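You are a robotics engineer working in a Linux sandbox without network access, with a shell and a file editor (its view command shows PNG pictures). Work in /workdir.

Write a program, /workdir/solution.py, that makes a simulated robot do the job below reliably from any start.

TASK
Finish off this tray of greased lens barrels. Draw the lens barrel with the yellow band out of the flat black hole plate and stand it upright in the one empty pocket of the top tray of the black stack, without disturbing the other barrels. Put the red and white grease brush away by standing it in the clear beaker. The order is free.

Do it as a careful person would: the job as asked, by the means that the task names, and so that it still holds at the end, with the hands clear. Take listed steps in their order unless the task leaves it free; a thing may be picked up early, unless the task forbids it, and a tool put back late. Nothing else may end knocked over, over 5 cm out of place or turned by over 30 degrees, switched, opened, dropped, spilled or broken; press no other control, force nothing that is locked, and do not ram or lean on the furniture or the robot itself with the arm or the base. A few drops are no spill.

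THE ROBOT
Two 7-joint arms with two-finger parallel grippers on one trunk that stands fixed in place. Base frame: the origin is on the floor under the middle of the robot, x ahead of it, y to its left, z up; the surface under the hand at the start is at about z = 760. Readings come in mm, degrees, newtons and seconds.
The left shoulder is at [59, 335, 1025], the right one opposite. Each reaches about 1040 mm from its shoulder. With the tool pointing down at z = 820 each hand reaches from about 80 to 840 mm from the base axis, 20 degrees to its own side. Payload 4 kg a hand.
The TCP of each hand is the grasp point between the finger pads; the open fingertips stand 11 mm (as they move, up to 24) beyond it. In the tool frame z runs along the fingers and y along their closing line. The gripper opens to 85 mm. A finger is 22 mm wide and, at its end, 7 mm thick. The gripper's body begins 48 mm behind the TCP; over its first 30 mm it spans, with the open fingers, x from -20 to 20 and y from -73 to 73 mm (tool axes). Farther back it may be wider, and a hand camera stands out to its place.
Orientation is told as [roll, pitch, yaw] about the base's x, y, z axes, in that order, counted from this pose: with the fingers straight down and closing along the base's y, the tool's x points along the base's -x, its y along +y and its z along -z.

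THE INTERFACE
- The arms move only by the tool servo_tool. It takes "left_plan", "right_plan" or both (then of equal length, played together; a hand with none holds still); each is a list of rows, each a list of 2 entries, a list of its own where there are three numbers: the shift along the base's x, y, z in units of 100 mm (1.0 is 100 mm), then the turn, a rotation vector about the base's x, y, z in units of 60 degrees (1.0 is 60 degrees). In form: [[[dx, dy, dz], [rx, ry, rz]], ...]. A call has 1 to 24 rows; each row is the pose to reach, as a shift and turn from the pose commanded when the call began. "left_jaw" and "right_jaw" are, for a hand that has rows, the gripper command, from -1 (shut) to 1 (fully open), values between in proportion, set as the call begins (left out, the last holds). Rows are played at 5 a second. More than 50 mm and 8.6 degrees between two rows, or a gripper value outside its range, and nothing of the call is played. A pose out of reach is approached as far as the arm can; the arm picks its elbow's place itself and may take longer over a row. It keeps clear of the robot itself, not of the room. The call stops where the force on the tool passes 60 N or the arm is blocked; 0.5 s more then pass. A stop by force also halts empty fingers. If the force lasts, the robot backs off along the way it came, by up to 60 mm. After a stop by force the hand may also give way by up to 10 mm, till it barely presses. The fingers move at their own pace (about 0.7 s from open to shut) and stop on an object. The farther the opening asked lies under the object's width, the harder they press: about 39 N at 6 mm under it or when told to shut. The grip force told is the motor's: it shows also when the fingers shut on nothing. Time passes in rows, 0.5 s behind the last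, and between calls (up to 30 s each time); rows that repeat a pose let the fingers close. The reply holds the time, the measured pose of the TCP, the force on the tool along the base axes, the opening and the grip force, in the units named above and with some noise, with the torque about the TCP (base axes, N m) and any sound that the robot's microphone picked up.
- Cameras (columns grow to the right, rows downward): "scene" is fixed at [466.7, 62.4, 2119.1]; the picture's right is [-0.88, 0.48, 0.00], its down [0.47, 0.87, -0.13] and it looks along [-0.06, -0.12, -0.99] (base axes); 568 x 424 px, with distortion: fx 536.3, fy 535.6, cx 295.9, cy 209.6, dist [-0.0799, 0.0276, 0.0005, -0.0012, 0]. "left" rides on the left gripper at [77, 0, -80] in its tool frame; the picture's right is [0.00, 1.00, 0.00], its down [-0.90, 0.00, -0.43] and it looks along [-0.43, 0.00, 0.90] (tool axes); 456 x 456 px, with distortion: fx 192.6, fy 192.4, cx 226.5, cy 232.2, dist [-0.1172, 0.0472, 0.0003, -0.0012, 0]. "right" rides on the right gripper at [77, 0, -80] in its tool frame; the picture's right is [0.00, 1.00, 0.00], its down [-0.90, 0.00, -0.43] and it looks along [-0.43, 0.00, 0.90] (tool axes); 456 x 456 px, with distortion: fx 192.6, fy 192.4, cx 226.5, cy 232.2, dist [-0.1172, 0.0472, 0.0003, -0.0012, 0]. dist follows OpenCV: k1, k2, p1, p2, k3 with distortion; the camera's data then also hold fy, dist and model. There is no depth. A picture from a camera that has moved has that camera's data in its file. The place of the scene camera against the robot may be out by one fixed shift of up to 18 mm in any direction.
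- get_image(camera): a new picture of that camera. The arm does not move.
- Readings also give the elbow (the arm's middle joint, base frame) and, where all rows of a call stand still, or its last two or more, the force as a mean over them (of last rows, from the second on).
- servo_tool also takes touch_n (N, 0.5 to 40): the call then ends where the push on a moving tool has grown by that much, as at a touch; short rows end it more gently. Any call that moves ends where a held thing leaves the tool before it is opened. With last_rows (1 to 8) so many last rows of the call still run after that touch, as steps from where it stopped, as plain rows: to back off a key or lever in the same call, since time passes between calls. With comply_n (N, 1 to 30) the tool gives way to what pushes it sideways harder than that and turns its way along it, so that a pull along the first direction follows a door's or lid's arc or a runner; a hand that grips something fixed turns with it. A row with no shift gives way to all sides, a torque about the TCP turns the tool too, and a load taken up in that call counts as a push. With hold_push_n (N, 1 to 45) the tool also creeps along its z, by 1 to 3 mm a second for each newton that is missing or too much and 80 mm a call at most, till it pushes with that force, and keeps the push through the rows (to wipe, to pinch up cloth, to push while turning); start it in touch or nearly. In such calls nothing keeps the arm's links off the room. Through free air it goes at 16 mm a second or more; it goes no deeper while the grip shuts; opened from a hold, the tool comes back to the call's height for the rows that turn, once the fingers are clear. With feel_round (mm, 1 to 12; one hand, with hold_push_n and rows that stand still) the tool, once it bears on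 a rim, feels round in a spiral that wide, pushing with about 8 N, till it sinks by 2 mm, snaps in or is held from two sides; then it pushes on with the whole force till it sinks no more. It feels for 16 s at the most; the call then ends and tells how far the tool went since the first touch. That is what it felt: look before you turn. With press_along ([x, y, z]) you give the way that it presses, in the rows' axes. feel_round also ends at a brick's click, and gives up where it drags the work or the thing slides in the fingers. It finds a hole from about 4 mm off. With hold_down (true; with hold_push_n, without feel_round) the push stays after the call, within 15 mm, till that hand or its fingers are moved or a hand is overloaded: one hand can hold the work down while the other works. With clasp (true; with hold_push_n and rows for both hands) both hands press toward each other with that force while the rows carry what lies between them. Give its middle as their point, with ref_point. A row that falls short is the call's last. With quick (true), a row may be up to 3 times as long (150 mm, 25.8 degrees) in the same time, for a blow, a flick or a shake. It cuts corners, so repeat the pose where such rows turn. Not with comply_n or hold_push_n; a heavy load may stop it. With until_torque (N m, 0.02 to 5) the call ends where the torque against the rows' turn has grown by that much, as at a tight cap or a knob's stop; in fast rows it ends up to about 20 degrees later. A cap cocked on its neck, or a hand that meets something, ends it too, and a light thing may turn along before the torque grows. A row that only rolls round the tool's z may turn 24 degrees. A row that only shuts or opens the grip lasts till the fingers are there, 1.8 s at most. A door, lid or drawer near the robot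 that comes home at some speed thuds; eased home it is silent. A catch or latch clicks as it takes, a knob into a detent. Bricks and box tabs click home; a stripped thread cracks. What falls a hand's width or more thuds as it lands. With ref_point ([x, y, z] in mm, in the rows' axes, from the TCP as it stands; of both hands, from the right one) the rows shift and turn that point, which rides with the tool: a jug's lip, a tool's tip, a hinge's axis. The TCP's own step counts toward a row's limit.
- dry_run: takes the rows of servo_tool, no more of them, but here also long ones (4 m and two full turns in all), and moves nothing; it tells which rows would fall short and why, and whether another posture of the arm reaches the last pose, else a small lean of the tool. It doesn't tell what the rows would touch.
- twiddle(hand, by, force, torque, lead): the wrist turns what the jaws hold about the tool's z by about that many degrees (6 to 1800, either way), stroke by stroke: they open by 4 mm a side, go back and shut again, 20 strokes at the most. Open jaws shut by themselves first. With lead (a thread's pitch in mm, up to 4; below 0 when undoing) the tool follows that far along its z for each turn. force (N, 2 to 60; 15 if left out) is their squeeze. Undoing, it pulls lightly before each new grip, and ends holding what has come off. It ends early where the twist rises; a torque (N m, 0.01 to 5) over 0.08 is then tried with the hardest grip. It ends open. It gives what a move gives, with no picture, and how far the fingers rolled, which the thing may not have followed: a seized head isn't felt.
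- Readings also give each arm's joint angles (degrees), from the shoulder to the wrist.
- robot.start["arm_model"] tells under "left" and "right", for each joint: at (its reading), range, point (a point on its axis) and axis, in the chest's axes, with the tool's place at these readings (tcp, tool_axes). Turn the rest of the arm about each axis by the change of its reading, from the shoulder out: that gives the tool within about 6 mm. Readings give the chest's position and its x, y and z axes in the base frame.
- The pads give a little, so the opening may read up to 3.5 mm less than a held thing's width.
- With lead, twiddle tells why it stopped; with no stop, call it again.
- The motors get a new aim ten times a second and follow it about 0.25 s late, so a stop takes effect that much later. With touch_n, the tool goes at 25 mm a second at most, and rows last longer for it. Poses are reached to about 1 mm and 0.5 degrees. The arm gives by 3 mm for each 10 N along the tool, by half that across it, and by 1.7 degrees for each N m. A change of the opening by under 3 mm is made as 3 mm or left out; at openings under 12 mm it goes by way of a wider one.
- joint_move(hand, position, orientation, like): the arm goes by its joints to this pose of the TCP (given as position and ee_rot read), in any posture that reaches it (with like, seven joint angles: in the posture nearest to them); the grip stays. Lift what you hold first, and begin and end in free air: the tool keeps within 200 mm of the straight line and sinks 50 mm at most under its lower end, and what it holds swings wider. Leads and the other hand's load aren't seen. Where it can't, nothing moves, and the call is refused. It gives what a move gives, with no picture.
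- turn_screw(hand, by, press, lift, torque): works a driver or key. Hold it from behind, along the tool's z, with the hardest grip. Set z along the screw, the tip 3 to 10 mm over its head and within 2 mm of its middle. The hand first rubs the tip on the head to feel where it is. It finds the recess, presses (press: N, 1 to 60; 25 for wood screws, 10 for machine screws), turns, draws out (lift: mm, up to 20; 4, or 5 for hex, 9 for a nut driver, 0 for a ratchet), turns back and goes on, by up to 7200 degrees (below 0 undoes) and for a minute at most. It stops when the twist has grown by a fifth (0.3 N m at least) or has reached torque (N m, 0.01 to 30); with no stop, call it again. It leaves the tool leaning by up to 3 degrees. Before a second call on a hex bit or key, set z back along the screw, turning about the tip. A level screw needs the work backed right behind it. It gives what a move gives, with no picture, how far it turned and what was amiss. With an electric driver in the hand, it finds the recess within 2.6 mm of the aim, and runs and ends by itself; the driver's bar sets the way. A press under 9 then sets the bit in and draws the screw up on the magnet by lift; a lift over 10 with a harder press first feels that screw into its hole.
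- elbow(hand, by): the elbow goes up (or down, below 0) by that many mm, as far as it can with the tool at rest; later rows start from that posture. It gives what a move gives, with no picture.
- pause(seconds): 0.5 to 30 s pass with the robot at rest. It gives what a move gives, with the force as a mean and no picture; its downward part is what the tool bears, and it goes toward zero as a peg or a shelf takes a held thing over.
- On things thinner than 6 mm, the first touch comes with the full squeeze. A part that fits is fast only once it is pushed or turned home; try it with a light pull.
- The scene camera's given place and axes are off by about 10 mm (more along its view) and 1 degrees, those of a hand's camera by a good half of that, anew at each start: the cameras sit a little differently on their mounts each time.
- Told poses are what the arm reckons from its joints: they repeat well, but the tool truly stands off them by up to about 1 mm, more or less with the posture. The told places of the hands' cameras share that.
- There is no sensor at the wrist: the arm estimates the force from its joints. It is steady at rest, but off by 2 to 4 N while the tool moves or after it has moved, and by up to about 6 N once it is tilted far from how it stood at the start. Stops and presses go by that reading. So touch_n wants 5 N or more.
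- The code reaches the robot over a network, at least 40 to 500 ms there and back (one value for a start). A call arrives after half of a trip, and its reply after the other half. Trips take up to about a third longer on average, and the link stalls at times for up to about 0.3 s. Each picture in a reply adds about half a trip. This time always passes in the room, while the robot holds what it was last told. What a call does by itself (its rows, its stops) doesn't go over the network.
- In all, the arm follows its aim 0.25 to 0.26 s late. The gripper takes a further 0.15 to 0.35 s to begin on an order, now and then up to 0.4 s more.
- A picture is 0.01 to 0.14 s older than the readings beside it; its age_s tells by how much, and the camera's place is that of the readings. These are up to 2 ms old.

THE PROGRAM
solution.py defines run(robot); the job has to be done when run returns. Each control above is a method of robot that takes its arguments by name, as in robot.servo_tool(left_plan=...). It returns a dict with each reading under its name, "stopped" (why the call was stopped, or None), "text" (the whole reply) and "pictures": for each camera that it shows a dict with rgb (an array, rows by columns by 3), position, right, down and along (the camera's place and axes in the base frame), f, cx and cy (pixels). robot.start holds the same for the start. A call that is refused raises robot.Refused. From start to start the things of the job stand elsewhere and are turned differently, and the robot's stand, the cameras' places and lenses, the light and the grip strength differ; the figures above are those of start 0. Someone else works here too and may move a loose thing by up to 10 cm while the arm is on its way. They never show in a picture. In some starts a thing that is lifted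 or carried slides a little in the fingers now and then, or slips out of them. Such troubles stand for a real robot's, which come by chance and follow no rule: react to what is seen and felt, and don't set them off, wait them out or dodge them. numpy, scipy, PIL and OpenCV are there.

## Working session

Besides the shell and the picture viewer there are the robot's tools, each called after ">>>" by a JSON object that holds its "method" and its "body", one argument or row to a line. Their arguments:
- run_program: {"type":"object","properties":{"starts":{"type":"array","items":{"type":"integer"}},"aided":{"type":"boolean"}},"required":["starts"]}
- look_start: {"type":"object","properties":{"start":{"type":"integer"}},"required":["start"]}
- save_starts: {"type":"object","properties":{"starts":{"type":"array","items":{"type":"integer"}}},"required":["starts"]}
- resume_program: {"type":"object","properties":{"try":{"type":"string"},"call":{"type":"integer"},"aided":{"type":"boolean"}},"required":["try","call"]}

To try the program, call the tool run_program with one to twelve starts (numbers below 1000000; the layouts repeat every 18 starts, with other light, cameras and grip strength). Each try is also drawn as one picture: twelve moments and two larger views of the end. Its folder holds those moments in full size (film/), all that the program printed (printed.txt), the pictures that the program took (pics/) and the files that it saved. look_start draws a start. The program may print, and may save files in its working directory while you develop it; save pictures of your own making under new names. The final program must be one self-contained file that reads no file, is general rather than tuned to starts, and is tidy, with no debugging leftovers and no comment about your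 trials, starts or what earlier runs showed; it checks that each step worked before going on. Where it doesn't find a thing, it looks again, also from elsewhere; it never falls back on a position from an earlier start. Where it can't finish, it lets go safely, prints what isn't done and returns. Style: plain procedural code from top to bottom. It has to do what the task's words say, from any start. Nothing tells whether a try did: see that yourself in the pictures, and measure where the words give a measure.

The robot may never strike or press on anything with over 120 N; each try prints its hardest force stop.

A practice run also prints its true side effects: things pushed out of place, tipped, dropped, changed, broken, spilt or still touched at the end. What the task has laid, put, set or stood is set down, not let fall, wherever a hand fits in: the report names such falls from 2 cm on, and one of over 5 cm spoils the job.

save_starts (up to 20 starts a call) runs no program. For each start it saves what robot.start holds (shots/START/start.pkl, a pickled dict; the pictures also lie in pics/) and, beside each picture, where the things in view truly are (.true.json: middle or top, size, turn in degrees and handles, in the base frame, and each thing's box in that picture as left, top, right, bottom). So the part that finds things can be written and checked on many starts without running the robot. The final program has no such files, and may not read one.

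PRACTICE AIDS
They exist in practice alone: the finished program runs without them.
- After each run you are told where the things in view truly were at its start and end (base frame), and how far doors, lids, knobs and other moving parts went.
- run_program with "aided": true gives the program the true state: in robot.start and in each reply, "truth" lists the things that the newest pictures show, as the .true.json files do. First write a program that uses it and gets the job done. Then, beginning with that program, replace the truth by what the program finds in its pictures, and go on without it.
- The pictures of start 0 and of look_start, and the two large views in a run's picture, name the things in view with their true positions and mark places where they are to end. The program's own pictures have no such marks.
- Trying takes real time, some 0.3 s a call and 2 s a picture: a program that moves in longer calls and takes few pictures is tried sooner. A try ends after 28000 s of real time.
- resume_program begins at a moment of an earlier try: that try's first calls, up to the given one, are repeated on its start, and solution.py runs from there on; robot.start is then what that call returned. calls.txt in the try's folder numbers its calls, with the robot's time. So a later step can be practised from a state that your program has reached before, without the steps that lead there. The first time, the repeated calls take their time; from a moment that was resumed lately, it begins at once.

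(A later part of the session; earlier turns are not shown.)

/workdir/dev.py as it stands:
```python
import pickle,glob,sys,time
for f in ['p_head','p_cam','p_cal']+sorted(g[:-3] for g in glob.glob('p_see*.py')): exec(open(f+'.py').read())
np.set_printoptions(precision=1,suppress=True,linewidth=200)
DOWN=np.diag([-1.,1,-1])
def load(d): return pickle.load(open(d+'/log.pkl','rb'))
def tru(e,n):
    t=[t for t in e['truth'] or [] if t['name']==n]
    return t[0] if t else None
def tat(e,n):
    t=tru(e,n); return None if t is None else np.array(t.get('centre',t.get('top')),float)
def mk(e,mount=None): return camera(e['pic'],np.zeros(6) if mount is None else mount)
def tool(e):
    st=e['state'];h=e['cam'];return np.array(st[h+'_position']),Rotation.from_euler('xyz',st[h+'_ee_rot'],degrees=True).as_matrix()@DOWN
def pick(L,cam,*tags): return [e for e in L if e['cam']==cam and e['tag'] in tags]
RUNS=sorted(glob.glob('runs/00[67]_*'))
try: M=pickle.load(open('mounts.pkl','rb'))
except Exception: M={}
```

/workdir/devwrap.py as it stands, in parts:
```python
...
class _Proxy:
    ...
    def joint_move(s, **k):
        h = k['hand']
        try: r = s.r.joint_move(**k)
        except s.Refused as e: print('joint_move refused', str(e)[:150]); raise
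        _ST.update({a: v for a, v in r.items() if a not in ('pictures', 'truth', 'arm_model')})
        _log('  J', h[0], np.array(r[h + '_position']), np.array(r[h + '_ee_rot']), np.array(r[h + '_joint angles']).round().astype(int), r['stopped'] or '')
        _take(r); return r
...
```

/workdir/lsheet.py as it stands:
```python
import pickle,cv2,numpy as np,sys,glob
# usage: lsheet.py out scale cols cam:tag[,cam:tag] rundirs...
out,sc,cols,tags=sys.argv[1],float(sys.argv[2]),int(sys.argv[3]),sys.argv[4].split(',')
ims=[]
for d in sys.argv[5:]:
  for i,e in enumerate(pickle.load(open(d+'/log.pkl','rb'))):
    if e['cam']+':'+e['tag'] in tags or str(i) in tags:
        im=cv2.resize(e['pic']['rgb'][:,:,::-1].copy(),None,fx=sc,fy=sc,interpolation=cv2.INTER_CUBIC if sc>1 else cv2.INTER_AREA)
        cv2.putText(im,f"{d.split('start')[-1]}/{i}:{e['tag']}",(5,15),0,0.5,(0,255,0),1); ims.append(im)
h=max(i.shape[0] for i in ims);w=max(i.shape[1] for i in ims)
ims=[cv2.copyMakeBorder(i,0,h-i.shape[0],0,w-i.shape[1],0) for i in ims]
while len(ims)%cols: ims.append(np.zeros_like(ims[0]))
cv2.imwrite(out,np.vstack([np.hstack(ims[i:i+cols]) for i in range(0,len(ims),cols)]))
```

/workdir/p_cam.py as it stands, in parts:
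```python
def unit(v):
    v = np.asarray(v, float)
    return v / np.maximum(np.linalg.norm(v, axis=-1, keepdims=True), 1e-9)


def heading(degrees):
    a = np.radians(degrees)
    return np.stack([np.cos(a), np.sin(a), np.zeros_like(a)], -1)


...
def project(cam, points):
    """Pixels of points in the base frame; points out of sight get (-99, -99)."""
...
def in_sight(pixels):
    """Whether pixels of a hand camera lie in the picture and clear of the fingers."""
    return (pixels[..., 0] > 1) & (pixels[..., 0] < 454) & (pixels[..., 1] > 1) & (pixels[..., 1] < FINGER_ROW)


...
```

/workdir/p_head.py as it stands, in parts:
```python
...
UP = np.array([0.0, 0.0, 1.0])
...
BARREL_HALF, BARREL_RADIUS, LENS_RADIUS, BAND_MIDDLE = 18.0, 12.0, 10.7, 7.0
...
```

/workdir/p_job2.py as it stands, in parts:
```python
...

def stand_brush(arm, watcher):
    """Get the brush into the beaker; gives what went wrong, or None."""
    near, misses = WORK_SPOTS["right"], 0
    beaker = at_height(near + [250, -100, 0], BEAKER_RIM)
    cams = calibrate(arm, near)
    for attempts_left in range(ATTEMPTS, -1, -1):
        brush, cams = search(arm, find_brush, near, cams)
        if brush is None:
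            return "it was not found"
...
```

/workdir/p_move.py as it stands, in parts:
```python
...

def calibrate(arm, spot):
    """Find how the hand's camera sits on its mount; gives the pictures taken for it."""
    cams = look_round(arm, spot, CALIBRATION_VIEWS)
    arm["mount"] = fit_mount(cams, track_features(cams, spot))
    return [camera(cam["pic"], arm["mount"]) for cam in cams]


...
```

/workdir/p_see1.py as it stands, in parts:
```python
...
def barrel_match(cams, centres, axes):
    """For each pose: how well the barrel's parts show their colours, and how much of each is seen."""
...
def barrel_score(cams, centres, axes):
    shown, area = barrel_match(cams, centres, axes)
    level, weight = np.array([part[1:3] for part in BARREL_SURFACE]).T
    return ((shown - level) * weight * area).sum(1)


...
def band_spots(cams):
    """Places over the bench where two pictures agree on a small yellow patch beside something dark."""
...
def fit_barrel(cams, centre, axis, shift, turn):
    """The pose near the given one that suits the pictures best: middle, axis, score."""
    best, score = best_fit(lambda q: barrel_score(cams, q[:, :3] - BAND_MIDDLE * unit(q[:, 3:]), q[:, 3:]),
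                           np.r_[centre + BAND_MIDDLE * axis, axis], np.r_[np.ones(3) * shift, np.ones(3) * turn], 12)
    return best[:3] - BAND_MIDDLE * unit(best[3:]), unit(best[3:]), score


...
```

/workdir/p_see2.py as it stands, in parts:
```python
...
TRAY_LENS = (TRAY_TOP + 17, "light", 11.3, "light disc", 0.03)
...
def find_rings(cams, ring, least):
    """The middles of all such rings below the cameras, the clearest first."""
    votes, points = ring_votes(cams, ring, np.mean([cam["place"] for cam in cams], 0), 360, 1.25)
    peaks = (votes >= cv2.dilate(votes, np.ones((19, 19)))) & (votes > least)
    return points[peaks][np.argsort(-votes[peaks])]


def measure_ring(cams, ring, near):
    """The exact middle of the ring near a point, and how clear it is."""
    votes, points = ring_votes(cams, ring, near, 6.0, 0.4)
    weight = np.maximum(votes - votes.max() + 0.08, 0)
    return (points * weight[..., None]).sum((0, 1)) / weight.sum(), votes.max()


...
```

```bash
cd /workdir && grep -v "find_rings\|  pic" runs/011_start12/log.txt | cut -c1-200 | sed -n '5,7p;26,62p'; echo ......; grep -v "find_rings\|  pic" runs/011_start12/log.txt | cut -c1-260 | awk '$1>225 && $1<312'
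```

```text
   3.4   J r [ 449.6 -400.  1100.1] [  0.1   0.  -49.8] [-15  12  -5  84   1  85 140] 
   5.7   J l [ 449.6  400.7 1099.6] [-0.1  0.1 50. ] [-15  12  -6  84   1  85 139] 
   5.7 > seat_barrel
  55.2  = measure_ring (872.0, 'light') [[536.17, 168.24, 872.0], 0.93] cpu 0.01
  55.2  = find_tray  {'pocket': [536.17, 168.24, 872.0], 'tops': 'array(11, 3)'} cpu 0.38
  55.2  = plan_barrel  {'cost': 0.0, 'take': [532.98, 44.7, 815.8, 30.0, 0.0, 0.0], 'held': [0.0, 0.0, 26.0], 'upright': 0.0, 'lean': None, 'pitch': 0.0, 'place': [536.17, 168.24, 872.0], 'yaw': 45} c
  55.2 > take_barrel
  63.6    l 22 [533.8  44.2 854.2] [ 0.4  0.  30.5] gap 37.6 F [-0.3 -0.7  0.2] [ 24  44 -13  78  11  59 111]  
  63.6  = fit_barrel [[533.15, 44.43, 789.8], [0.0, 0.0, 1.0], 0.84]
  63.6  = shows_barrel True
  67.6    l 12 [532.7  44.2 816.1] [ 0.   0.3 30. ] gap 37.6 F [ 0.2 -0.2  0. ] [ 24  47 -13  81  11  53 111]  
  69.1    l 1 [532.7  44.1 816.5] [ 0.   0.3 29.5] gap 23.6 F [ 0.4 -0.1  0.7] [ 24  47 -13  81  12  54 111]  
  69.1  = take_barrel  True cpu 0.04
  69.1 > carry_barrel
  69.1  = see_held_barrel  [-2.15, 0.06, 17.2, -3.51] cpu 0.02
  72.0    l 7 [577.5 149.7 939.6] [ 0.   0.  45.1] gap 13.6 F [-0.3 -0.7  0.6] [ 14  38 -10  73   6  70 111] stopped in row 7 (left hand): the held thing left the tool; the commanded pose is now the  
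  72.0       T sample lens barrel [573.0, 125.0, 790.0] -79.0 0
  72.0  = carry_barrel  True cpu 0.04
  73.8    l 1 [577.4 149.6 939.5] [ 0.  -0.1 45. ] gap 37.6 F [-0.3 -0.8  0.5] [ 14  38 -10  73   6  70 111]  
  75.8    l 5 [ 545.8  127.1 1052.9] [ -0.1 -18.1  35.6] gap 37.6 F [ 0.  -0.8 -0.2] [ 27  25  -9  77  22  73 105]  
  79.7    l 11 [ 567.7  261.  1031.4] [-0.3 30.1 95.1] gap 37.6 F [ 1.6 -0.8  1.3] [-14  29  -7  79 -28  75 101]  
  83.4    l 11 [ 600.5  138.9 1053.1] [  0.2 -13.1 148.8] gap 37.6 F [-0.6 -1.4  1.2] [ 21  54   4  22   0 118  12]  ['left hand out of reach, approached as far as the arm can: row 10 (row 10: joint 6
  83.4  = find_barrel  None cpu 0.18
  86.1    l 5 [471.   59.7 979. ] [ -0.1 -15.2 136.8] gap 37.6 F [-0.6 -0.6  0. ] [35 39  0 64  2 92  8]  
  89.9    l 11 [465.7 190.9 980.1] [-0.1 30.  81.8] gap 37.6 F [ 2.3 -0.9  2.1] [-27  27 -37  98 -16  61 100]  
  93.6    l 11 [413.9  65.1 980.2] [  0.1 -18.1  21.9] gap 37.6 F [-0.3 -0.4 -0.1] [ 21  22 -37 100  35  63  86]  
  93.6  = find_barrel  None cpu 0.19
  98.4    l 15 [713.6 208.9 979.9] [  0.   38.2 110. ] gap 37.6 F [ 2.3 -0.3  1.3] [-21  48 -33  64 -14  59  76]  
 101.7    l 8 [668.4 113.6 980. ] [  0.3  26.  160.3] gap 37.6 F [-0.5  0.5  0.4] [ 28  32  14  82 -14  42  11]  
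 104.8    l 8 [641.9  11.2 979.5] [  -0.4   38.1 -150.1] gap 37.6 F [-1.2  0.8  1.1] [ 70  52  57  67  -9  58 -61]  
 104.8  = find_barrel  None cpu 0.01
 108.4    l 10 [478.  325.  980.3] [  0.5 -15.  169.3] gap 37.6 F [ 0.5  0.3 -0.4] [ 23  31  34  83 -12  85  23]  
 112.3    l 11 [404.5 431.2 980.2] [ -0.5  29.9 114.2] gap 37.6 F [ 1.2 -0.8  1.1] [-32  15  11 110 -34  69 125]  
 116.0    l 11 [427.4 298.1 979.5] [  0.2 -18.   54.1] gap 37.6 F [-1.3  0.2  0.5] [ 13   9  -7 113  23  55  93]  
 116.0  = find_barrel  None cpu 0.01
 120.3    l 14 [673.1 436.5 980.1] [ -0.2  37.9 129.6] gap 37.6 F [ 0.4 -1.2  1.4] [-28  39  -2  75 -40  63  95]  
 123.8    l 8 [662.6 329.5 980.4] [  0.3  26.2 179.7] gap 37.6 F [-1.1  1.4  1.1] [ 25  29  39  92 -33  42  27]  
 126.9    l 8 [671.6 226.4 979.6] [  -0.2   38.2 -130.6] gap 37.6 F [-2.1  0.7  0.2] [ 61  56  76  78 -26  57 -48]  
 126.9  = find_barrel  None cpu 0.01
 131.8    l 17 [ 488.2 -144.2  980.5] [  0.   -8.7 131.4] gap 37.6 F [-0.5 -0.7  0.2] [ 50  66  34   8 -32 116   3]  ['left hand out of reach, approached as far as the arm can: row 15 (row 15: joint 6
......
 225.8    r 4 [ 491.4 -195.6  824.7] [  -0.1    0.  -115.2] gap 20.0 F [-0.3 -1.8  1.3] [ 16  35  -2 103   2  42  46]  
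 225.8  = fit_brush [[490.94, -196.22, 764.97], [0.43, 0.9, 0.0], 0.63]
 225.8  = shows_brush True
 230.6    r 17 [ 490.6 -196.6  784.8] [   0.4    0.2 -115.2] gap 20.0 F [ 0.  -1.   2.1] [ 16  39  -2 105   2  35  46] stopped in row 16 (right hand): the force on the tool changed by as much as was asked; the 
 231.9    r 2 [ 490.6 -196.6  784.8] [   0.4    0.3 -115.2] gap 20.0 F [-0.1 -1.2  1.7] [ 16  39  -2 105   2  35  46]  
 233.7    r 1 [ 491.1 -196.4  785.1] [   0.2    0.5 -115.2] gap 8.4 F [-0.4 -0.2  2.1] [ 15  39  -2 105   2  35  46]  
 233.7  = take_brush  [[0.02, -0.36, 20.13], [1.0, 0.0, 0.0]] cpu 0.15
 233.7 > carry_brush
 237.9    r 16 [ 889.9 -101.8  994.6] [  -0.3   63.8 -154.7] gap 0.0 F [-0.2  0.2  2.1] [ -4  54 -31  71 -34  -3  60] stopped in row 16 (right hand): the held thing left the tool; the commanded pose is now th ['heard: thud']
 237.9       T grease brush [942.0, -101.0, 769.0] 56.0 15
 239.3    l 2 [ 747.2   38.9 1041.1] [  0.4  50.  125.6] gap 37.6 F [ 1.7 -0.4  1.9] [  6  40  -7  72 -47  40  73]  
 239.3       T grease brush [941.0, -101.0, 764.0] 56.0 0
 243.7   J l [ 449.8  400.3 1100.2] [-0.4  0.  50.1] [-15  11  -6  84   1  85 139] 
 245.3    r 1 [ 889.7 -101.6  994.5] [  -0.3   63.8 -154.7] gap 20.0 F [-1.7 -0.2  3. ] [ -4  54 -31  71 -34  -3  60]  
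 245.3  = carry_brush  [889.7, -101.6, 760.0] cpu 0.02
 246.8    r 3 [ 889.9 -101.4 1040.2] [  -0.3   63.8 -154.7] gap 20.0 F [-2.  -0.2  1.4] [  0  49 -22  68 -37   4  56]  
 252.0   J r [ 449.6 -400.2 1100.4] [  0.2   0.1 -50.1] [-15  12  -5  84   1  85 139] 
 255.2    r 11 [ 833.7 -225.9  979.7] [  -0.4   37.9 -114.5] gap 20.0 F [0.2 0.  1.3] [ -6  68  -5  16 -31  84  70]  
 258.5    r 8 [ 795.9 -127.9  980.5] [   0.5   26.1 -163.9] gap 20.0 F [ 0.9 -1.5  3.2] [ 24  49  22  50 -21  57  11]  
 261.7    r 8 [776.3 -24.9 979.1] [ -0.5  37.9 145.4] gap 20.0 F [ 0.1 -1.2  2.1] [ 45  66  50  24 -12  78 -62]  
 261.7  = find_brush  [[950.74, -84.43, 762.73], [0.56, 0.83, -0.02]] cpu 0.83
 264.5    r 2 [ 745.5  -37.8 1005.2] [  0.1  38.1 145.8] gap 20.0 F [-0.6 -1.6  2. ] [ 50  60  51  38 -10  73 -60]  
 267.7    r 8 [ 763.4 -142.7 1011.1] [   0.2   25.9 -164.9] gap 20.0 F [-2.1 -1.9  1.4] [ 24  43  22  57 -19  57  11]  
 270.8    r 8 [ 800.7 -240.4 1004.8] [  -0.2   38.  -114.9] gap 20.0 F [-1.   0.3  2.7] [ -9  57  -7  34 -31  77  75]  
 270.8  = measure_ring (854.0, 'light') [[857.26, -116.17, 854.0], 0.75] cpu 0.04
 270.8  = find_beaker  [857.26, -116.17, 854.0] cpu 0.29
 273.1    r 2 [ 800.  -239.7 1040.8] [  -0.1   38.  -114.9] gap 20.0 F [-1.3  0.4  1.6] [ -9  57  -6  27 -30  83  71]  
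 277.6   J r [ 449.5 -399.5 1099.6] [  0.   0. -50.] [-16  12  -7  84   1  85 139] 
 281.3    l 13 [ 747.3   37.9 1004.2] [  0.4  49.9 125.4] gap 37.6 F [2.2 0.8 1.4] [  4  42 -10  74 -49  36  78]  
 281.3  = measure_ring (854.0, 'light') [[857.89, -116.96, 854.0], 0.7] cpu 0.01
 281.3 > take_brush
 285.0    r 17 [ 713.8 -233.6 1036.7] [  0.   -0.4 -88.8] gap 20.0 F [-1.6 -0.2  2.4] [  8  63   1   2   0 115  83]  ['right hand out of reach, approached as far as the arm can: row 8 (row 8: joint 4 at its end (1 is at the shoul']
 285.0  = take_brush  None cpu 0.00
 286.1    r 1 [ 713.7 -233.4 1037.4] [  0.1  -0.4 -88.8] gap 20.0 F [-1.6 -0.3  2.3] [  8  63   1   2   0 115  83]  
 287.6    l 2 [ 747.6   38.1 1041.6] [  0.2  50.  125.3] gap 37.6 F [1.4 0.2 2.6] [  6  40  -7  71 -47  41  74]  
 291.9   J l [ 449.5  399.6 1100.4] [ 0.1 -0.1 50.1] [-14  12  -5  84   1  85 139] 
 296.6   J r [ 449.7 -399.6 1100. ] [  0.1  -0.2 -50.1] [-14  11  -5  84   1  85 139] 
 300.6    r 13 [ 745.9 -272.2 1019.4] [  0.2  25.6 -93. ] gap 20.0 F [-0.7 -1.1  2.3] [ -7  67  -6   3 -22 109  84]  ['right hand out of reach, approached as far as the arm can: row 9 (row 9: joint 4 at its end (1 is at the shoul']
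 304.4    r 11 [ 856.7 -110.5  979.3] [   0.2   25.7 -164.3] gap 20.0 F [-1.9 -0.9  1.3] [ 17  66  15  14 -15  76   2]  
 307.5    r 8 [844.1 -42.  979.4] [ -0.2  34.4 162.4] gap 20.0 F [-0.5 -3.7  1.8] [ 29  72  32   2  -8  81 -44]  ['right hand out of reach, approached as far as the arm can: row 5 (row 5: joint 4 at its end (1 is at the shoul']
 307.5  = find_brush  [[949.92, -84.57, 764.64], [0.56, 0.83, -0.04]] cpu 0.82
 311.1    r 4 [ 744.2  -39.1 1005.9] [  0.1  38.  145.3] gap 20.0 F [-0.3 -1.3  1.8] [ 48  58  40  37   0  73 -64]  
```

```bash
cd /workdir && grep -v "find_rings\|  pic" runs/011_start908/log.txt | cut -c1-200 | awk '$1>35 && $1<135' | grep -v "^ *[0-9.]*    l [0-9]* \[[ 0-9.-]* 1[0-9][0-9][0-9]\.\|979\.\|980\." ; python3 lsheet.py v/a.png 1 3 13,14,15,16,17,18 runs/011_start12
```

```text
  35.2  = measure_ring (872.0, 'light') [[488.2, 165.92, 872.0], 0.93] cpu 0.01
  35.2  = find_tray  {'pocket': [488.2, 165.92, 872.0], 'tops': 'array(19, 3)'} cpu 0.37
  35.2  = plan_barrel  {'cost': 0.0, 'take': [483.74, 43.72, 814.66, 30.0, 0.0, 0.0], 'held': [0.0, 0.0, 26.0], 'upright': 0.0, 'lean': None, 'pitch': 0.0, 'place': [488.2, 165.92, 872.0], 'yaw': 30} 
  35.2 > take_barrel
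  38.9    l 9 [483.1  43.7 853.1] [-0.2  0.1 29.7] gap 38.1 F [-0.9  1.2  1.7] [ 17  42 -28  88  22  55  98]  
  38.9  = fit_barrel [[484.05, 43.82, 788.66], [0.0, 0.0, 1.0], 0.58]
  38.9  = shows_barrel True
  42.0    l 12 [484.7  44.4 814. ] [ 0.3  0.2 30.2] gap 38.1 F [-1.2  1.2  1.4] [ 18  45 -26  90  24  51  97]  
  43.3    l 1 [484.7  44.4 814.2] [ 0.3  0.1 30.2] gap 23.4 F [-1.2  1.5  1.6] [ 18  45 -26  90  24  51  97]  
  43.3  = take_barrel  True cpu 0.04
  43.3 > carry_barrel
  43.3  = see_held_barrel  [-1.87, -0.31, 18.11, -7.9] cpu 0.02
  45.6    l 7 [521.9 137.7 940. ] [-0.2 -0.3 29.7] gap 23.4 F [-1.3  0.2  0.2] [  4  35 -31  84  19  66 112]  
  45.6       T sample lens barrel [521.0, 137.0, 916.0] -90.0 1
  45.6  = see_held_barrel  [-1.99, -0.06, 17.76, -6.68] cpu 0.02
  45.6  = measure_ring (872.0, 'light') [[487.59, 165.54, 872.0], 0.93] cpu 0.00
  45.6 > lower_barrel
  47.0    l 3 [487.8 164.3 924.1] [-0.3  0.2 30.2] gap 23.4 F [1.1 0.2 3. ] [  0  31 -32  94  18  60 113]  
  47.0       T sample lens barrel [487.0, 164.0, 900.0] -90.0 1
  49.0    l 9 [488.  165.  908.6] [ 0.1  0.  30.1] gap 23.4 F [0.7 1.  1.4] [  1  32 -31  95  19  58 112] stopped in row 7 (left hand): the force on the tool changed by as much as was asked; the c 
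  49.0       T sample lens barrel [487.0, 165.0, 885.0] -90.0 0
  49.0  = lower_barrel  False cpu 0.01
  49.0 > lower_barrel
  51.2    l 8 [484.2  44.9 839.8] [ 0.1  0.  30.1] gap 23.4 F [ 0.   1.1 -0.6] [ 17  43 -28  89  24  54  97]  
  51.2       T sample lens barrel [483.0, 44.0, 816.0] -90.0 0
  53.6    l 9 [484.5  43.9 818. ] [ 0.1  0.  30.1] gap 23.4 F [0.  0.8 1.4] [ 18  45 -28  90  25  51  96] stopped in row 9 (left hand): the force on the tool changed by as much as was asked; the c 
  53.6       T sample lens barrel [483.0, 44.0, 794.0] -90.0 0
  53.6  = lower_barrel  True cpu 0.01
  53.6  = carry_barrel  True cpu 0.09
  55.0    l 1 [484.5  43.9 818. ] [ 0.1  0.  30.1] gap 38.5 F [0.2 0.6 0.7] [ 18  45 -28  90  25  51  96]  
  55.0       T sample lens barrel [482.0, 47.0, 792.0] -90.0 12
  63.3  = find_barrel  [[482.93, 42.91, 790.29], [-0.06, 0.51, 0.86]] cpu 0.22
  63.3  = plan_barrel  {'cost': 18.77, 'take': [481.99, 51.64, 817.83, 96.19, 15.0, 0.0], 'held': [1.34, 0.0, 28.88], 'upright': -16.15, 'lean': None, 'pitch': -16.15, 'place': [488.2, 165.92, 872.0],
  63.3 > take_barrel
  67.0    l 11 [481.9  52.2 856.1] [ 0.1 15.3 96.2] gap 38.5 F [-0.2  0.4  1.9] [ 15  35 -15 100  -7  38  62]  
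  67.0  = fit_barrel [[482.34, 42.85, 790.29], [-0.06, 0.51, 0.86], 0.69]
  67.0  = shows_barrel True
  70.2    l 12 [481.7  51.3 817.7] [ 0.2 14.7 96.2] gap 38.5 F [-1.3  0.6  0.6] [ 16  39 -15 102  -6  32  62]  
  71.6    l 1 [481.6  51.3 817.8] [ 0.2 14.7 96.2] gap 24.1 F [-1.3  0.7  0.9] [ 16  39 -15 102  -6  32  62]  
  71.6  = take_barrel  True cpu 0.04
  71.6 > carry_barrel
  71.6  = see_held_barrel  [-3.42, 0.52, 18.6, -9.59] cpu 0.02
  74.2    l 9 [446.4 175.  940.3] [ -0.2 -16.   90.2] gap 23.4 F [-0.1 -0.2  1.4] [28 26 -5 95 17 68 49]  
  74.2       T sample lens barrel [446.0, 185.0, 914.0] -101.0 19
  74.2  = see_held_barrel  [-3.97, 0.56, 20.19, -3.69] cpu 0.02
  74.2  = measure_ring (872.0, 'light') [[487.18, 164.98, 872.0], 0.93] cpu 0.00
  74.2 > lower_barrel
  75.6    l 3 [487.1 157.9 925.6] [  0.  -16.1  90. ] gap 23.4 F [0.6 0.8 0.6] [28 33 -5 87 17 70 50]  
  75.6       T sample lens barrel [487.0, 168.0, 899.0] -101.0 19
  77.3    l 8 [487.2 157.7 913.6] [  0.  -16.1  90. ] gap 23.4 F [-0.2  1.6  2.4] [28 34 -5 88 18 68 50] stopped in row 5 (left hand): the force on the tool changed by as much as was asked; the c 
  77.3       T sample lens barrel [487.0, 168.0, 887.0] -101.0 19
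  77.3  = lower_barrel  False cpu 0.01
  77.3 > lower_barrel
  79.9    l 10 [481.   51.4 843.3] [ 0.1 14.4 96.1] gap 23.4 F [-1.   1.5  1.3] [ 16  36 -16 101  -5  36  60]  
  79.9       T sample lens barrel [482.0, 47.0, 816.0] -94.0 11
  82.3    l 9 [481.4  51.2 819.4] [-0.2 14.8 96. ] gap 23.4 F [-0.6  0.4  2.9] [ 15  39 -16 102  -4  32  61] stopped in row 9 (left hand): the force on the tool changed by as much as was asked; the c 
  82.3       T sample lens barrel [482.0, 47.0, 792.0] -95.0 12
  82.3  = lower_barrel  True cpu 0.01
  82.3  = carry_barrel  True cpu 0.09
  83.5    l 1 [481.4  51.3 819.3] [-0.2 14.8 96. ] gap 38.5 F [-0.4  0.1  2.6] [ 15  39 -16 102  -4  32  61]  
  92.8  = find_barrel  [[482.21, 43.27, 789.49], [-0.02, 0.49, 0.87]] cpu 0.21
  92.8  = plan_barrel  {'cost': 17.1, 'take': [481.88, 51.69, 816.89, 92.24, 15.0, 0.0], 'held': [1.05, 0.0, 28.64], 'upright': -14.5, 'lean': None, 'pitch': -14.5, 'place': [488.2, 165.92, 872.0], 'y
  92.8 > take_barrel
  97.2    l 15 [482.1  52.3 853.7] [ 0.1 14.9 92.3] gap 38.5 F [0.  1.9 1.6] [ 10  37 -23  99   1  39  59]  
  97.2  = fit_barrel [[481.61, 43.21, 789.49], [-0.02, 0.49, 0.87], 0.68]
  97.2  = shows_barrel True
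 100.2    l 11 [481.1  51.5 817.3] [ 0.1 14.9 92.3] gap 38.5 F [0.5 0.3 0.5] [ 11  40 -22 101   2  33  59]  
 101.4    l 1 [481.1  51.5 817.3] [ 0.1 14.9 92.3] gap 23.4 F [0.3 0.  1. ] [ 11  40 -22 101   2  33  59]  
 101.4  = take_barrel  True cpu 0.04
 101.4 > carry_barrel
 101.4  = see_held_barrel  [-2.98, 0.74, 17.73, -9.09] cpu 0.02
 104.0    l 8 [446.  175.  940.5] [  0.  -14.5  89.8] gap 23.4 F [ 0.5  1.6 -0.8] [ 21  27 -15  95  20  68  47]  
 104.0       T sample lens barrel [446.0, 184.0, 916.0] -98.0 18
 104.0  = see_held_barrel  [-4.35, 0.28, 19.97, -4.76] cpu 0.02
 104.0  = measure_ring (872.0, 'light') [[487.11, 165.22, 872.0], 0.93] cpu 0.00
 104.0 > lower_barrel
 105.4    l 3 [487.4 158.7 927.9] [ -0.1 -14.5  89.8] gap 23.4 F [0.  1.4 0.3] [ 21  33 -14  88  21  70  48]  
 105.4       T sample lens barrel [487.0, 167.0, 903.0] -98.0 18
 107.3    l 9 [486.7 158.9 911.4] [  0.  -14.5  90.4] gap 23.4 F [1.7 1.  1.8] [ 21  34 -14  89  21  68  46] stopped in row 7 (left hand): the force on the tool changed by as much as was asked; the c 
 107.3       T sample lens barrel [487.0, 167.0, 887.0] -98.0 18
 107.3  = lower_barrel  False cpu 0.01
 107.3 > lower_barrel
 109.8    l 9 [481.3  52.1 845.4] [-0.2 14.9 92. ] gap 23.4 F [-0.4  0.9  1.7] [ 10  38 -24 100   3  37  58]  
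 109.8       T sample lens barrel [482.0, 48.0, 817.0] -99.0 10
 112.2    l 9 [481.9  51.8 819.5] [-0.2 14.9 92.5] gap 23.4 F [0.4 0.2 5.7] [ 10  40 -23 101   3  33  58]  
 112.2       T sample lens barrel [482.0, 47.0, 791.0] -98.0 9
 112.2  = lower_barrel  True cpu 0.01
 112.2  = carry_barrel  True cpu 0.09
 113.8    l 1 [481.8  51.9 819.5] [-0.2 14.9 92.5] gap 38.5 F [1.3 0.1 2. ] [ 10  40 -23 101   3  33  58]  
 113.8       T sample lens barrel [482.0, 44.0, 790.0] -98.0 0
 116.8    l 12 [501.6  23.4 977.8] [  0.3 -14.8 135.2] gap 38.5 F [ 0.8 -0.1  0.6] [32 47 -8 50  7 98  6]  
 123.0  = find_barrel  [[482.42, 43.91, 788.8], [0.0, 0.0, 1.0]] cpu 0.19
 123.0  = plan_barrel  {'cost': 0.0, 'take': [482.42, 43.91, 814.8, 30.0, 0.0, 0.0], 'held': [0.0, 0.0, 26.0], 'upright': 0.0, 'lean': None, 'pitch': 0.0, 'place': [488.2, 165.92, 872.0], 'yaw': 30} c
 123.0 > take_barrel
 125.8    l 7 [482.3  43.7 852.3] [ 0.   0.2 29.8] gap 38.5 F [-0.2  0.5  0.7] [ 14  44 -35  88  28  57  94]  
 125.8  = fit_barrel [[482.23, 43.84, 788.8], [0.0, 0.0, 1.0], 0.63]
 125.8  = shows_barrel True
 128.8    l 11 [482.6  43.8 814.7] [-0.1  0.1 30.3] gap 38.5 F [1.2 0.5 1.4] [ 14  47 -33  90  30  52  92]  
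 130.0    l 1 [482.7  43.7 814.9] [-0.1  0.1 30.3] gap 23.4 F [1.4 0.3 1.7] [ 14  47 -33  90  30  52  92]  
 130.0  = take_barrel  True cpu 0.04
 130.0 > carry_barrel
 130.0  = see_held_barrel  [-1.87, -0.66, 16.84, -8.21] cpu 0.02
 132.2    l 7 [522.8 137.5 940.4] [ 0.1 -0.1 30.2] gap 23.4 F [0.3 0.8 0.1] [  0  37 -38  83  24  68 108]  
 132.2       T sample lens barrel [523.0, 138.0, 916.0] -98.0 0
 132.2  = see_held_barrel  [-2.1, -0.31, 17.64, -7.09] cpu 0.02
 132.2  = measure_ring (872.0, 'light') [[487.0, 165.62, 872.0], 0.93] cpu 0.00
 132.2 > lower_barrel
 133.8    l 4 [487.  165.4 923.4] [ 0.2 -0.1 29.7] gap 23.4 F [ 0.1 -0.1  1.5] [ -4  33 -40  94  23  62 108]  
 133.8       T sample lens barrel [487.0, 166.0, 898.0] -99.0 0
```

View /workdir/v/a.png

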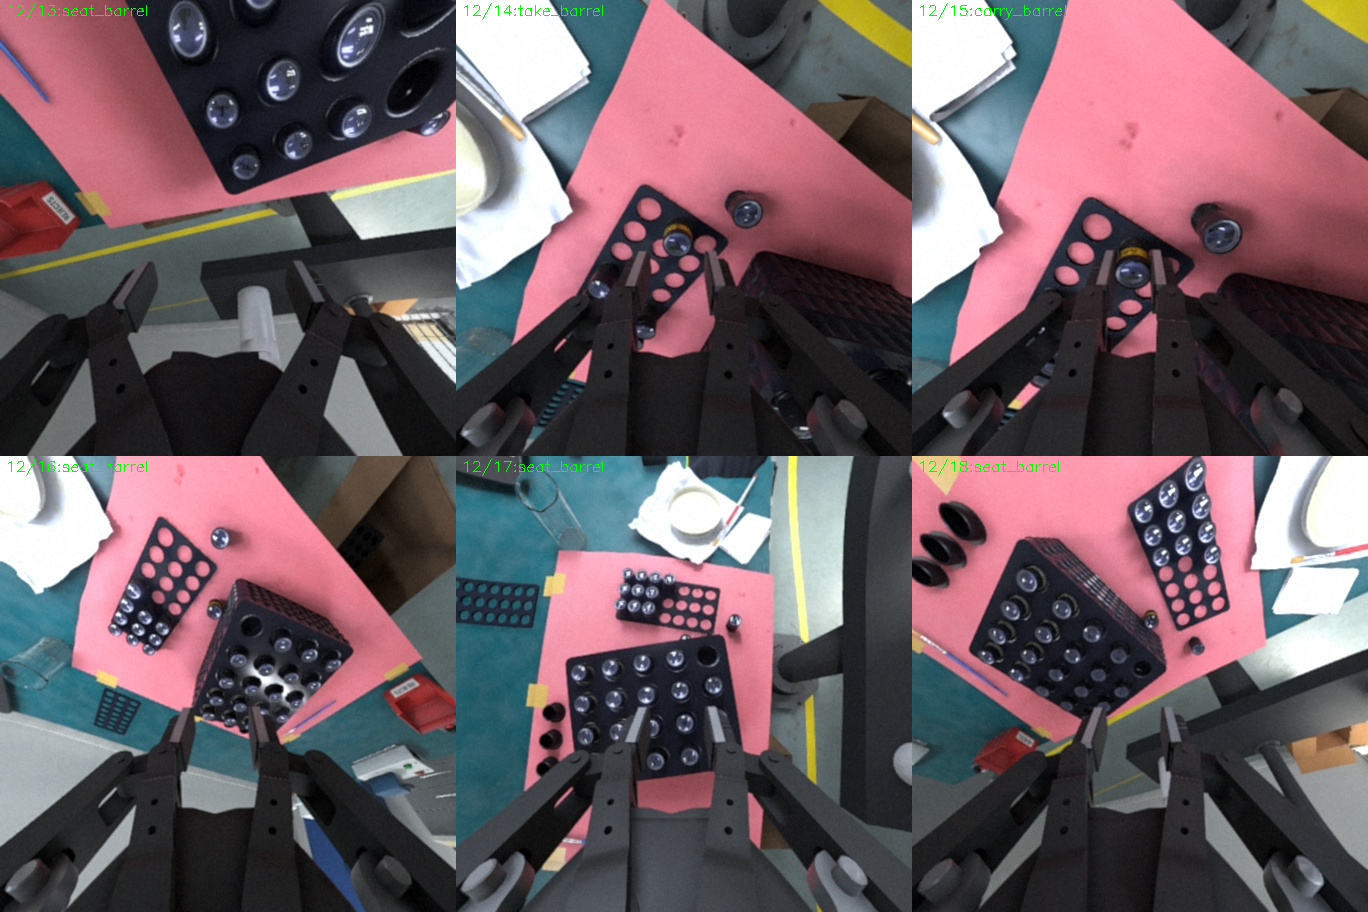

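```bash
cd /workdir
sed -i "s/for f in \['p_head','p_cam','p_cal'\]+sorted(g\[:-3\] for g in glob.glob('p_see\*.py'))/for f in ['p_head','p_cam','p_cal','p_see1','p_see2','p_see3','p_move','p_job1','p_job2']/" dev.py
cat >> dev.py <<'EOF'
def mo(L,h): return [e['state']['mount_'+h] for e in L if 'mount_'+h in e['state']][0]
def cm(L,*idx): return [mk(L[i],mo(L,L[i]['cam'])) for i in idx]
def crop(cam,p,half=30,sc=5):
    u,v=project(cam,np.array(p,float)); M_=np.array([[sc,0,sc*(half-u)],[0,sc,sc*(half-v)]],float)
    im=cv2.warpAffine(cam['pic']['rgb'][:,:,::-1].copy(),M_,(2*half*sc,2*half*sc),flags=cv2.INTER_CUBIC)
    return (255*(im/255.)**0.7).astype(np.uint8)
def grid(ims,cols,out='v/a.png'):
    ims=list(ims)
    while len(ims)%cols: ims.append(np.zeros_like(ims[0]))
    cv2.imwrite(out,np.vstack([np.hstack(ims[i:i+cols]) for i in range(0,len(ims),cols)]))
EOF
grep "find_rings\|find_tray" runs/011_start12/log.txt | head -12 | cut -c1-200; cat > t_x.py <<'EOF'
exec(open('dev.py').read())
for d in sorted(glob.glob('runs/01[01]_*')):
    L=load(d); cams=cm(L,*range(8)); tops=find_rings(cams,TRAY_LENS,0.45)
    print(d,[(t[:2].round().tolist(),round(float(measure_ring(cams,TRAY_LENS,t)[1]),2)) for t in tops][:12])
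L=load('runs/011_start12'); b=np.array([573,125,790.])
for idx in [(16,17,18),(19,20,21)]:
    cams=cm(L,*idx); print(band_spots(cams))
    for c in cams: print(in_sight(project(c,b)),barrel_match([c],b[None],UP[None])[0].round(2).tolist())
grid([crop(c,b,20,6) for c in cm(L,16,17,18,19,20,21)],6)
EOF
python3 t_x.py
```

```text
  30.3  = find_rings (807.0, 'glass') array(12, 3) cpu 0.45
  30.3  = find_rings (889.0, 'light') array(3, 3) cpu 0.45
  44.8  = find_rings (889.0, 'light') array(16, 3) cpu 0.16
  44.8  = find_rings (872.0, 'light') [[538.04, 167.94, 872.0]] cpu 0.17
  44.8  = find_tray  None cpu 0.33
  55.2  = find_rings (889.0, 'light') array(11, 3) cpu 0.19
  55.2  = find_rings (872.0, 'light') array(5, 3) cpu 0.17
  55.2  = find_tray  {'pocket': [536.17, 168.24, 872.0], 'tops': 'array(11, 3)'} cpu 0.38
  55.2  = find_rings (807.0, 'glass') array(12, 3) cpu 0.45
 203.2  = find_rings (854.0, 'light') [[857.42, -115.98, 854.0]] cpu 0.24
 270.8  = find_rings (854.0, 'light') [[857.83, -115.94, 854.0]] cpu 0.25
 317.4  = find_rings (854.0, 'light') [[857.07, -116.24, 854.0]] cpu 0.24
runs/010_start1 [([479.0, 212.0], 0.86), ([468.0, 255.0], 0.85), ([533.0, 178.0], 0.83), ([523.0, 222.0], 0.73), ([513.0, 267.0], 0.71), ([456.0, 297.0], 0.61), ([586.0, -242.0], 0.54), ([503.0, 308.0], 0.55)]
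runs/011_start12 [([526.0, 212.0], 0.78), ([516.0, 257.0], 0.77), ([506.0, 298.0], 0.64), ([671.0, 198.0], 0.5)]
runs/011_start2 [([578.0, 88.0], 0.88), ([478.0, 111.0], 0.87), ([622.0, 98.0], 0.87), ([533.0, 77.0], 0.87), ([523.0, 122.0], 0.87), ([468.0, 155.0], 0.87), ([513.0, 165.0], 0.86), ([657.0, 152.0], 0.85), ([502.0, 208.0], 0.79), ([667.0, 108.0], 0.78), ([458.0, 198.0], 0.73), ([613.0, 141.0], 0.55)]
runs/011_start201 [([479.0, 212.0], 0.88), ([467.0, 256.0], 0.87), ([532.0, 177.0], 0.86), ([512.0, 265.0], 0.8), ([522.0, 221.0], 0.8), ([502.0, 307.0], 0.65), ([457.0, 297.0], 0.62), ([585.0, -245.0], 0.49)]
runs/011_start908 [([478.0, 210.0], 0.88), ([468.0, 254.0], 0.87), ([533.0, 178.0], 0.86), ([523.0, 220.0], 0.79), ([513.0, 265.0], 0.76), ([458.0, 297.0], 0.66), ([503.0, 307.0], 0.59), ([587.0, -247.0], 0.49)]
[array([572.5, 124.3, 766.7])]
True [[0.41, 0.3, 0.27, 0.95]]
True [[0.0, 0.77, 0.82, 0.8]]
True [[0.43, 0.22, 0.11, 0.86]]
[array([570.5, 122.6, 788.4])]
True [[0.82, 0.33, 0.41, 0.73]]
True [[0.01, 0.46, 0.63, 0.94]]
True [[0.72, 0.62, 0.67, 0.95]]
```

View /workdir/v/a.png

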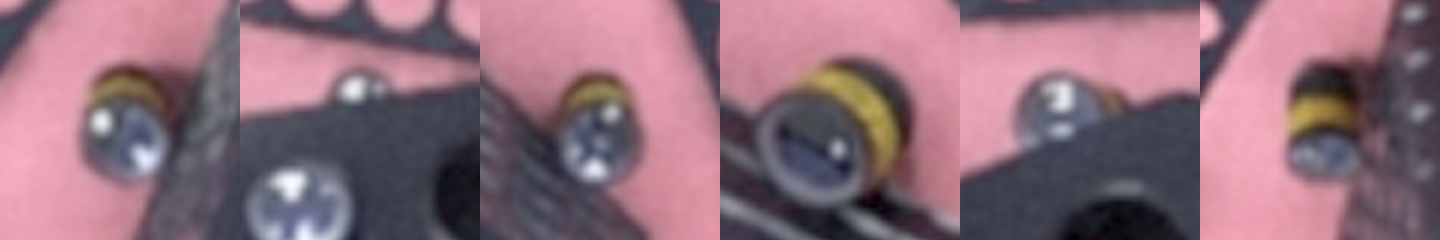

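```bash
cd /workdir && cat > t_x.py <<'EOF'
exec(open('dev.py').read())
np.set_printoptions(precision=0)
def rgbat(cam,pts):
    px=project(cam,np.array(pts,float)[None]); return cv2.remap(cam['pic']['rgb'].astype(np.float32),px,None,cv2.INTER_LINEAR)[0]
for d in RUNS+sorted(glob.glob('runs/011_*')):
    L=load(d); new='011' in d
    s=d[9:].ljust(10)
    for i in ([3,9] if new else [1,5]):
        e=L[i]; cam=mk(e,mo(L,'left') if new else M[d,'left']); b=tat(L[0],'sample lens barrel')
        top=cam['pic']['rgb'][:252].max(2)
        if i in (1,3):
            o=unit((cam['place']-b)*[1,1,0]); sd=np.cross(o,UP)
            mat=np.median(rgbat(cam,[b+[-90,y,-18] for y in range(-40,0,4)]),0)
            band=np.median(rgbat(cam,[b+12*unit(o+k*sd)+7*UP for k in (-.5,-.2,0,.2,.5)]),0)
            body=np.median(rgbat(cam,[b+11.5*unit(o+k*sd)-6*UP for k in (-.5,-.2,0,.2,.5)]),0)
            lens=np.median(rgbat(cam,[b+18*UP+6*heading(a) for a in range(0,360,30)]),0)
            s+=f' mat{mat} band{band} body{body} lens{lens}'
        s+=f' p{np.percentile(top,[2,50,90])}'
    print(s.replace('. ',' ').replace('.]',']').replace('  ',' '))
EOF
python3 t_x.py
```

```text
start12  mat[215 120 138] band[105 85 25] body[26 26 28] lens[53 55 70] p[ 23 141 254] p[ 31 142 254]
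start14  mat[193 103 116] band[100 81 22] body[31 28 30] lens[44 45 59] p[ 17 104 235] p[ 22 91 226]
start15  mat[172 97 113] band[93 75 26] body[15 15 20] lens[51 55 68] p[ 15 114 225] p[ 24 102 217]
start2   mat[200 107 119] band[108 84 26] body[28 26 28] lens[56 55 67] p[ 19 131 242] p[ 30 128 254]
start5   mat[208 111 124] band[104 80 20] body[21 19 21] lens[52 51 63] p[ 22 153 250] p[ 23 128 241]
start7   mat[213 117 133] band[118 98 41] body[32 31 35] lens[55 57 74] p[ 24 159 254] p[ 31 141 254]
start100  mat[178 95 108] band[81 62 10] body[22 19 23] lens[36 37 50] p[ 14 117 215] p[ 15 101 217]
start1009 mat[220 114 118] band[114 85 18] body[32 29 31] lens[58 54 65] p[ 21 150 250] p[ 20 121 255]
start201  mat[218 117 124] band[107 82 14] body[31 28 29] lens[57 57 66] p[ 20 147 254] p[ 19 122 248]
start302  mat[227 126 137] band[128 101 35] body[37 31 30] lens[68 68 82] p[ 24 139 249] p[ 24 128 234]
start403  mat[240 131 142] band[127 98 27] body[27 24 25] lens[77 75 85] p[ 28 168 253] p[ 24 140 239]
start504  mat[200 108 120] band[99 77 24] body[25 24 27] lens[53 54 72] p[ 19 110 244] p[ 19 112 240]
start605  mat[211 105 114] band[110 81 21] body[27 23 24] lens[53 49 60] p[ 20 148 238] p[ 21 128 255]
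start706  mat[209 111 122] band[98 74 20] body[21 20 21] lens[52 52 61] p[ 20 147 246] p[ 17 119 238]
start807  mat[201 112 132] band[114 93 31] body[28 28 32] lens[55 56 75] p[ 20 146 252] p[ 19 117 223]
start908  mat[190 99 112] band[111 88 23] body[33 29 28] lens[45 45 56] p[ 17 138 234] p[ 14 107 221]
start12  mat[229 139 158] band[117 92 35] body[27 20 22] lens[ 77 82 102] p[ 8 132 238] p[ 32 127 254]
start2   mat[242 141 155] band[124 81 32] body[21 13 14] lens[ 85 86 105] p[ 8 187 248] p[ 29 112 248]
start201  mat[210 115 122] band[119 91 31] body[26 23 23] lens[64 64 77] p[ 6 171 240] p[ 27 106 246]
start908  mat[192 103 116] band[105 76 27] body[22 17 17] lens[48 47 61] p[ 5 163 226] p[ 18 86 212]
```

```bash
cd /workdir && cat > t_x.py <<'EOF'
exec(open('dev.py').read())
np.set_printoptions(precision=2)
def cands(cams):
    axes = np.repeat(np.vstack([UP, -UP, heading(np.arange(0, 360, 30))]), 30, axis=0)
    jitter = np.random.default_rng(0).normal(size=axes.shape) * 4
    for spot in band_spots(cams):
        seeing = [cam for cam in cams if in_sight(project(cam, spot))] or cams
        centres = spot - 8 * np.mean([unit(cam["place"] - spot) for cam in seeing], 0) + jitter - BAND_MIDDLE * axes
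        scores = barrel_score(seeing, centres, axes).reshape(-1, 30)
        out=[]
        for k in np.argsort(-scores.max(1))[:3]:
            start = 30 * k + scores[k].argmax()
            out.append(fit_barrel(seeing, centres[start], axes[start], 3, 0.2))
        c,a,s=max(out,key=lambda o:o[2])
        m=np.array([barrel_match([cam],c[None],a[None])[0][0] for cam in seeing])
        yield c,a,s,m
sets=[]
L=load('runs/011_start12'); n=[i for i,e in enumerate(L) if e['cam']=='left' and e['tag']=='seat_barrel' and i>=16]
for i in range(0,len(n),3): sets.append((L,n[i:i+3]))
n=[i for i,e in enumerate(L) if e['cam']=='right' and e['tag'] in('stand_brush','calibrate')]
sets+= [(L,n[:8]),(L,n[8:11]),(L,n[11:14])]
for d in ['runs/010_start1','runs/011_start2','runs/011_start201','runs/011_start908']:
    L=load(d); n=[i for i,e in enumerate(L) if e['cam']=='right' and e['tag'] in('stand_brush','calibrate')]
    sets+=[(L,range(8)),(L,(8,9,10)),(L,n[:8]),(L,n[8:11]),(L,n[11:14])]
for L,idx in sets:
    b=[tat(e,'sample lens barrel') for e in L[:idx[-1]+1] if tru(e,'sample lens barrel')][-1]
    for c,a,s,m in cands(cm(L,*idx)):
        o=np.argsort(-m[:,0])[:2]
        print('TRUE ' if np.linalg.norm(c-b)<20 else 'false',idx[0],(c-b).round() if np.linalg.norm(c-b)<20 else c.round(),a,'%.2f'%s,len(m),m[o].round(2).tolist())
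EOF
python3 t_x.py | cut -c1-170
```

```text
false 16 [591. 110. 753.] [ 0.03 -0.03  1.  ] 0.25 3 [[0.01, 0.0, 0.0, 0.95], [0.0, 0.55, 0.72, 0.95]]
TRUE  19 [-1.  2.  0.] [-0.05 -0.03  1.  ] 0.58 3 [[0.85, 0.53, 0.45, 0.78], [0.73, 0.69, 0.78, 0.95]]
TRUE  31 [ 7. 13. -8.] [0.07 0.02 1.  ] 0.94 1 [[0.9, 0.86, 0.85, 0.74]]
false 34 [ 608. -333.  752.] [0.41 0.47 0.78] 0.63 2 [[0.71, 0.0, 0.08, 0.99], [0.63, 0.0, 0.46, 1.0]]
TRUE  37 [-1.  2. -0.] [-0.    0.01  1.  ] 0.58 6 [[0.93, 0.81, 0.73, 0.67], [0.84, 0.84, 0.85, 0.92]]
TRUE  37 [-1.  1.  1.] [-0.01  0.    1.  ] 0.51 6 [[0.92, 0.82, 0.74, 0.67], [0.85, 0.85, 0.86, 0.91]]
TRUE  37 [ 0.  5. -5.] [0.01 0.03 1.  ] 0.44 6 [[0.89, 0.69, 0.68, 0.64], [0.83, 0.77, 0.67, 0.87]]
TRUE  0 [ 0.  1. -6.] [-0.1   0.12  0.99] 0.68 8 [[0.95, 0.43, 0.89, 0.84], [0.94, 0.41, 0.91, 0.84]]
TRUE  0 [ 1. -3. -1.] [-0.1   0.18  0.98] 0.80 8 [[0.96, 0.56, 0.88, 0.86], [0.94, 0.64, 0.89, 0.92]]
TRUE  8 [-1. -7. -7.] [-0.05  0.13  0.99] 0.57 3 [[0.7, 0.14, 0.63, 0.97], [0.45, 0.04, 0.8, 0.96]]
false 17 [ 562. -332.  760.] [-0.04  0.64  0.76] 0.51 4 [[0.53, 0.0, 0.13, 1.0], [0.51, 0.0, 0.36, 1.0]]
false 0 [ 789. -405.  766.] [-0.53  0.64  0.56] 0.68 1 [[0.0, 0.13, 0.08, 1.0]]
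TRUE  0 [ -1.  -6. -10.] [-0.09  0.09  0.99] 0.34 8 [[0.56, 0.25, 0.9, 0.94], [0.46, 0.29, 0.74, 1.0]]
TRUE  0 [ 0. -1. -1.] [-0.06  0.09  0.99] 0.74 8 [[0.88, 0.69, 0.82, 0.91], [0.8, 0.33, 0.74, 1.0]]
TRUE  17 [ 1. -0. -4.] [-0.07  0.13  0.99] 0.87 6 [[0.96, 0.71, 0.97, 1.0], [0.94, 0.74, 0.94, 0.98]]
TRUE  17 [ 1. -1. -1.] [-0.07  0.12  0.99] 0.92 6 [[0.97, 0.79, 0.99, 0.04], [0.96, 0.72, 0.97, 1.0]]
false 0 [ 562. -333.  759.] [0.14 0.63 0.76] 0.67 2 [[0.77, 0.0, 0.42, 1.0], [0.66, 0.0, 0.29, 1.0]]
TRUE  0 [ 0. -0. -5.] [-0.08  0.15  0.99] 0.72 8 [[0.94, 0.7, 0.96, 0.8], [0.93, 0.69, 0.98, 0.72]]
TRUE  0 [ 1. -2. -1.] [-0.06  0.18  0.98] 0.80 8 [[0.94, 0.86, 0.98, 0.78], [0.94, 0.79, 0.95, 0.82]]
TRUE  8 [ -1.  -9. -12.] [-0.05  0.12  0.99] 0.50 3 [[0.54, 0.48, 0.85, 0.96], [0.51, 0.41, 0.79, 0.86]]
false 8 [401. 584. 772.] [-0.02 -0.6  -0.8 ] 0.62 2 [[0.97, 0.0, 0.57, 0.0], [0.94, 0.0, 0.71, 0.0]]
false 17 [ 560. -334.  757.] [0.27 0.64 0.71] 0.53 5 [[0.69, 0.0, 0.28, 1.0], [0.56, 0.0, 0.68, 1.0]]
false 0 [ 563. -338.  754.] [0.18 0.62 0.76] 0.68 2 [[0.75, 0.0, 0.51, 1.0], [0.6, 0.0, 0.52, 1.0]]
TRUE  0 [ 0. -0. -7.] [-0.1   0.2   0.97] 0.57 8 [[0.9, 0.8, 0.97, 0.68], [0.89, 0.78, 0.98, 0.64]]
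TRUE  0 [ 1. -3. -1.] [-0.09  0.2   0.98] 0.72 8 [[0.92, 0.95, 0.97, 0.71], [0.91, 0.85, 0.97, 0.71]]
TRUE  8 [ -1. -12. -12.] [-0.08  0.21  0.97] 0.48 3 [[0.41, 0.69, 0.93, 0.92], [0.37, 0.43, 0.75, 0.92]]
false 35 [ 562. -336.  758.] [0.15 0.67 0.73] 0.44 5 [[0.49, 0.0, 0.25, 1.0], [0.35, 0.0, 0.53, 1.0]]
false 35 [ 550. -305.  755.] [-0.08  0.73  0.68] 0.39 5 [[0.16, 0.42, 0.58, 0.97], [0.11, 0.3, 0.37, 1.0]]
false 43 [ 844. -337.  768.] [-0.29  0.4   0.87] 0.57 2 [[0.24, 0.0, 0.01, 1.0], [0.15, 0.0, 0.0, 0.99]]
false 51 [ 827. -325.  739.] [-0.34  0.49  0.8 ] 0.59 2 [[0.4, 0.39, 0.11, 0.97], [0.16, 0.38, 0.41, 0.99]]
```

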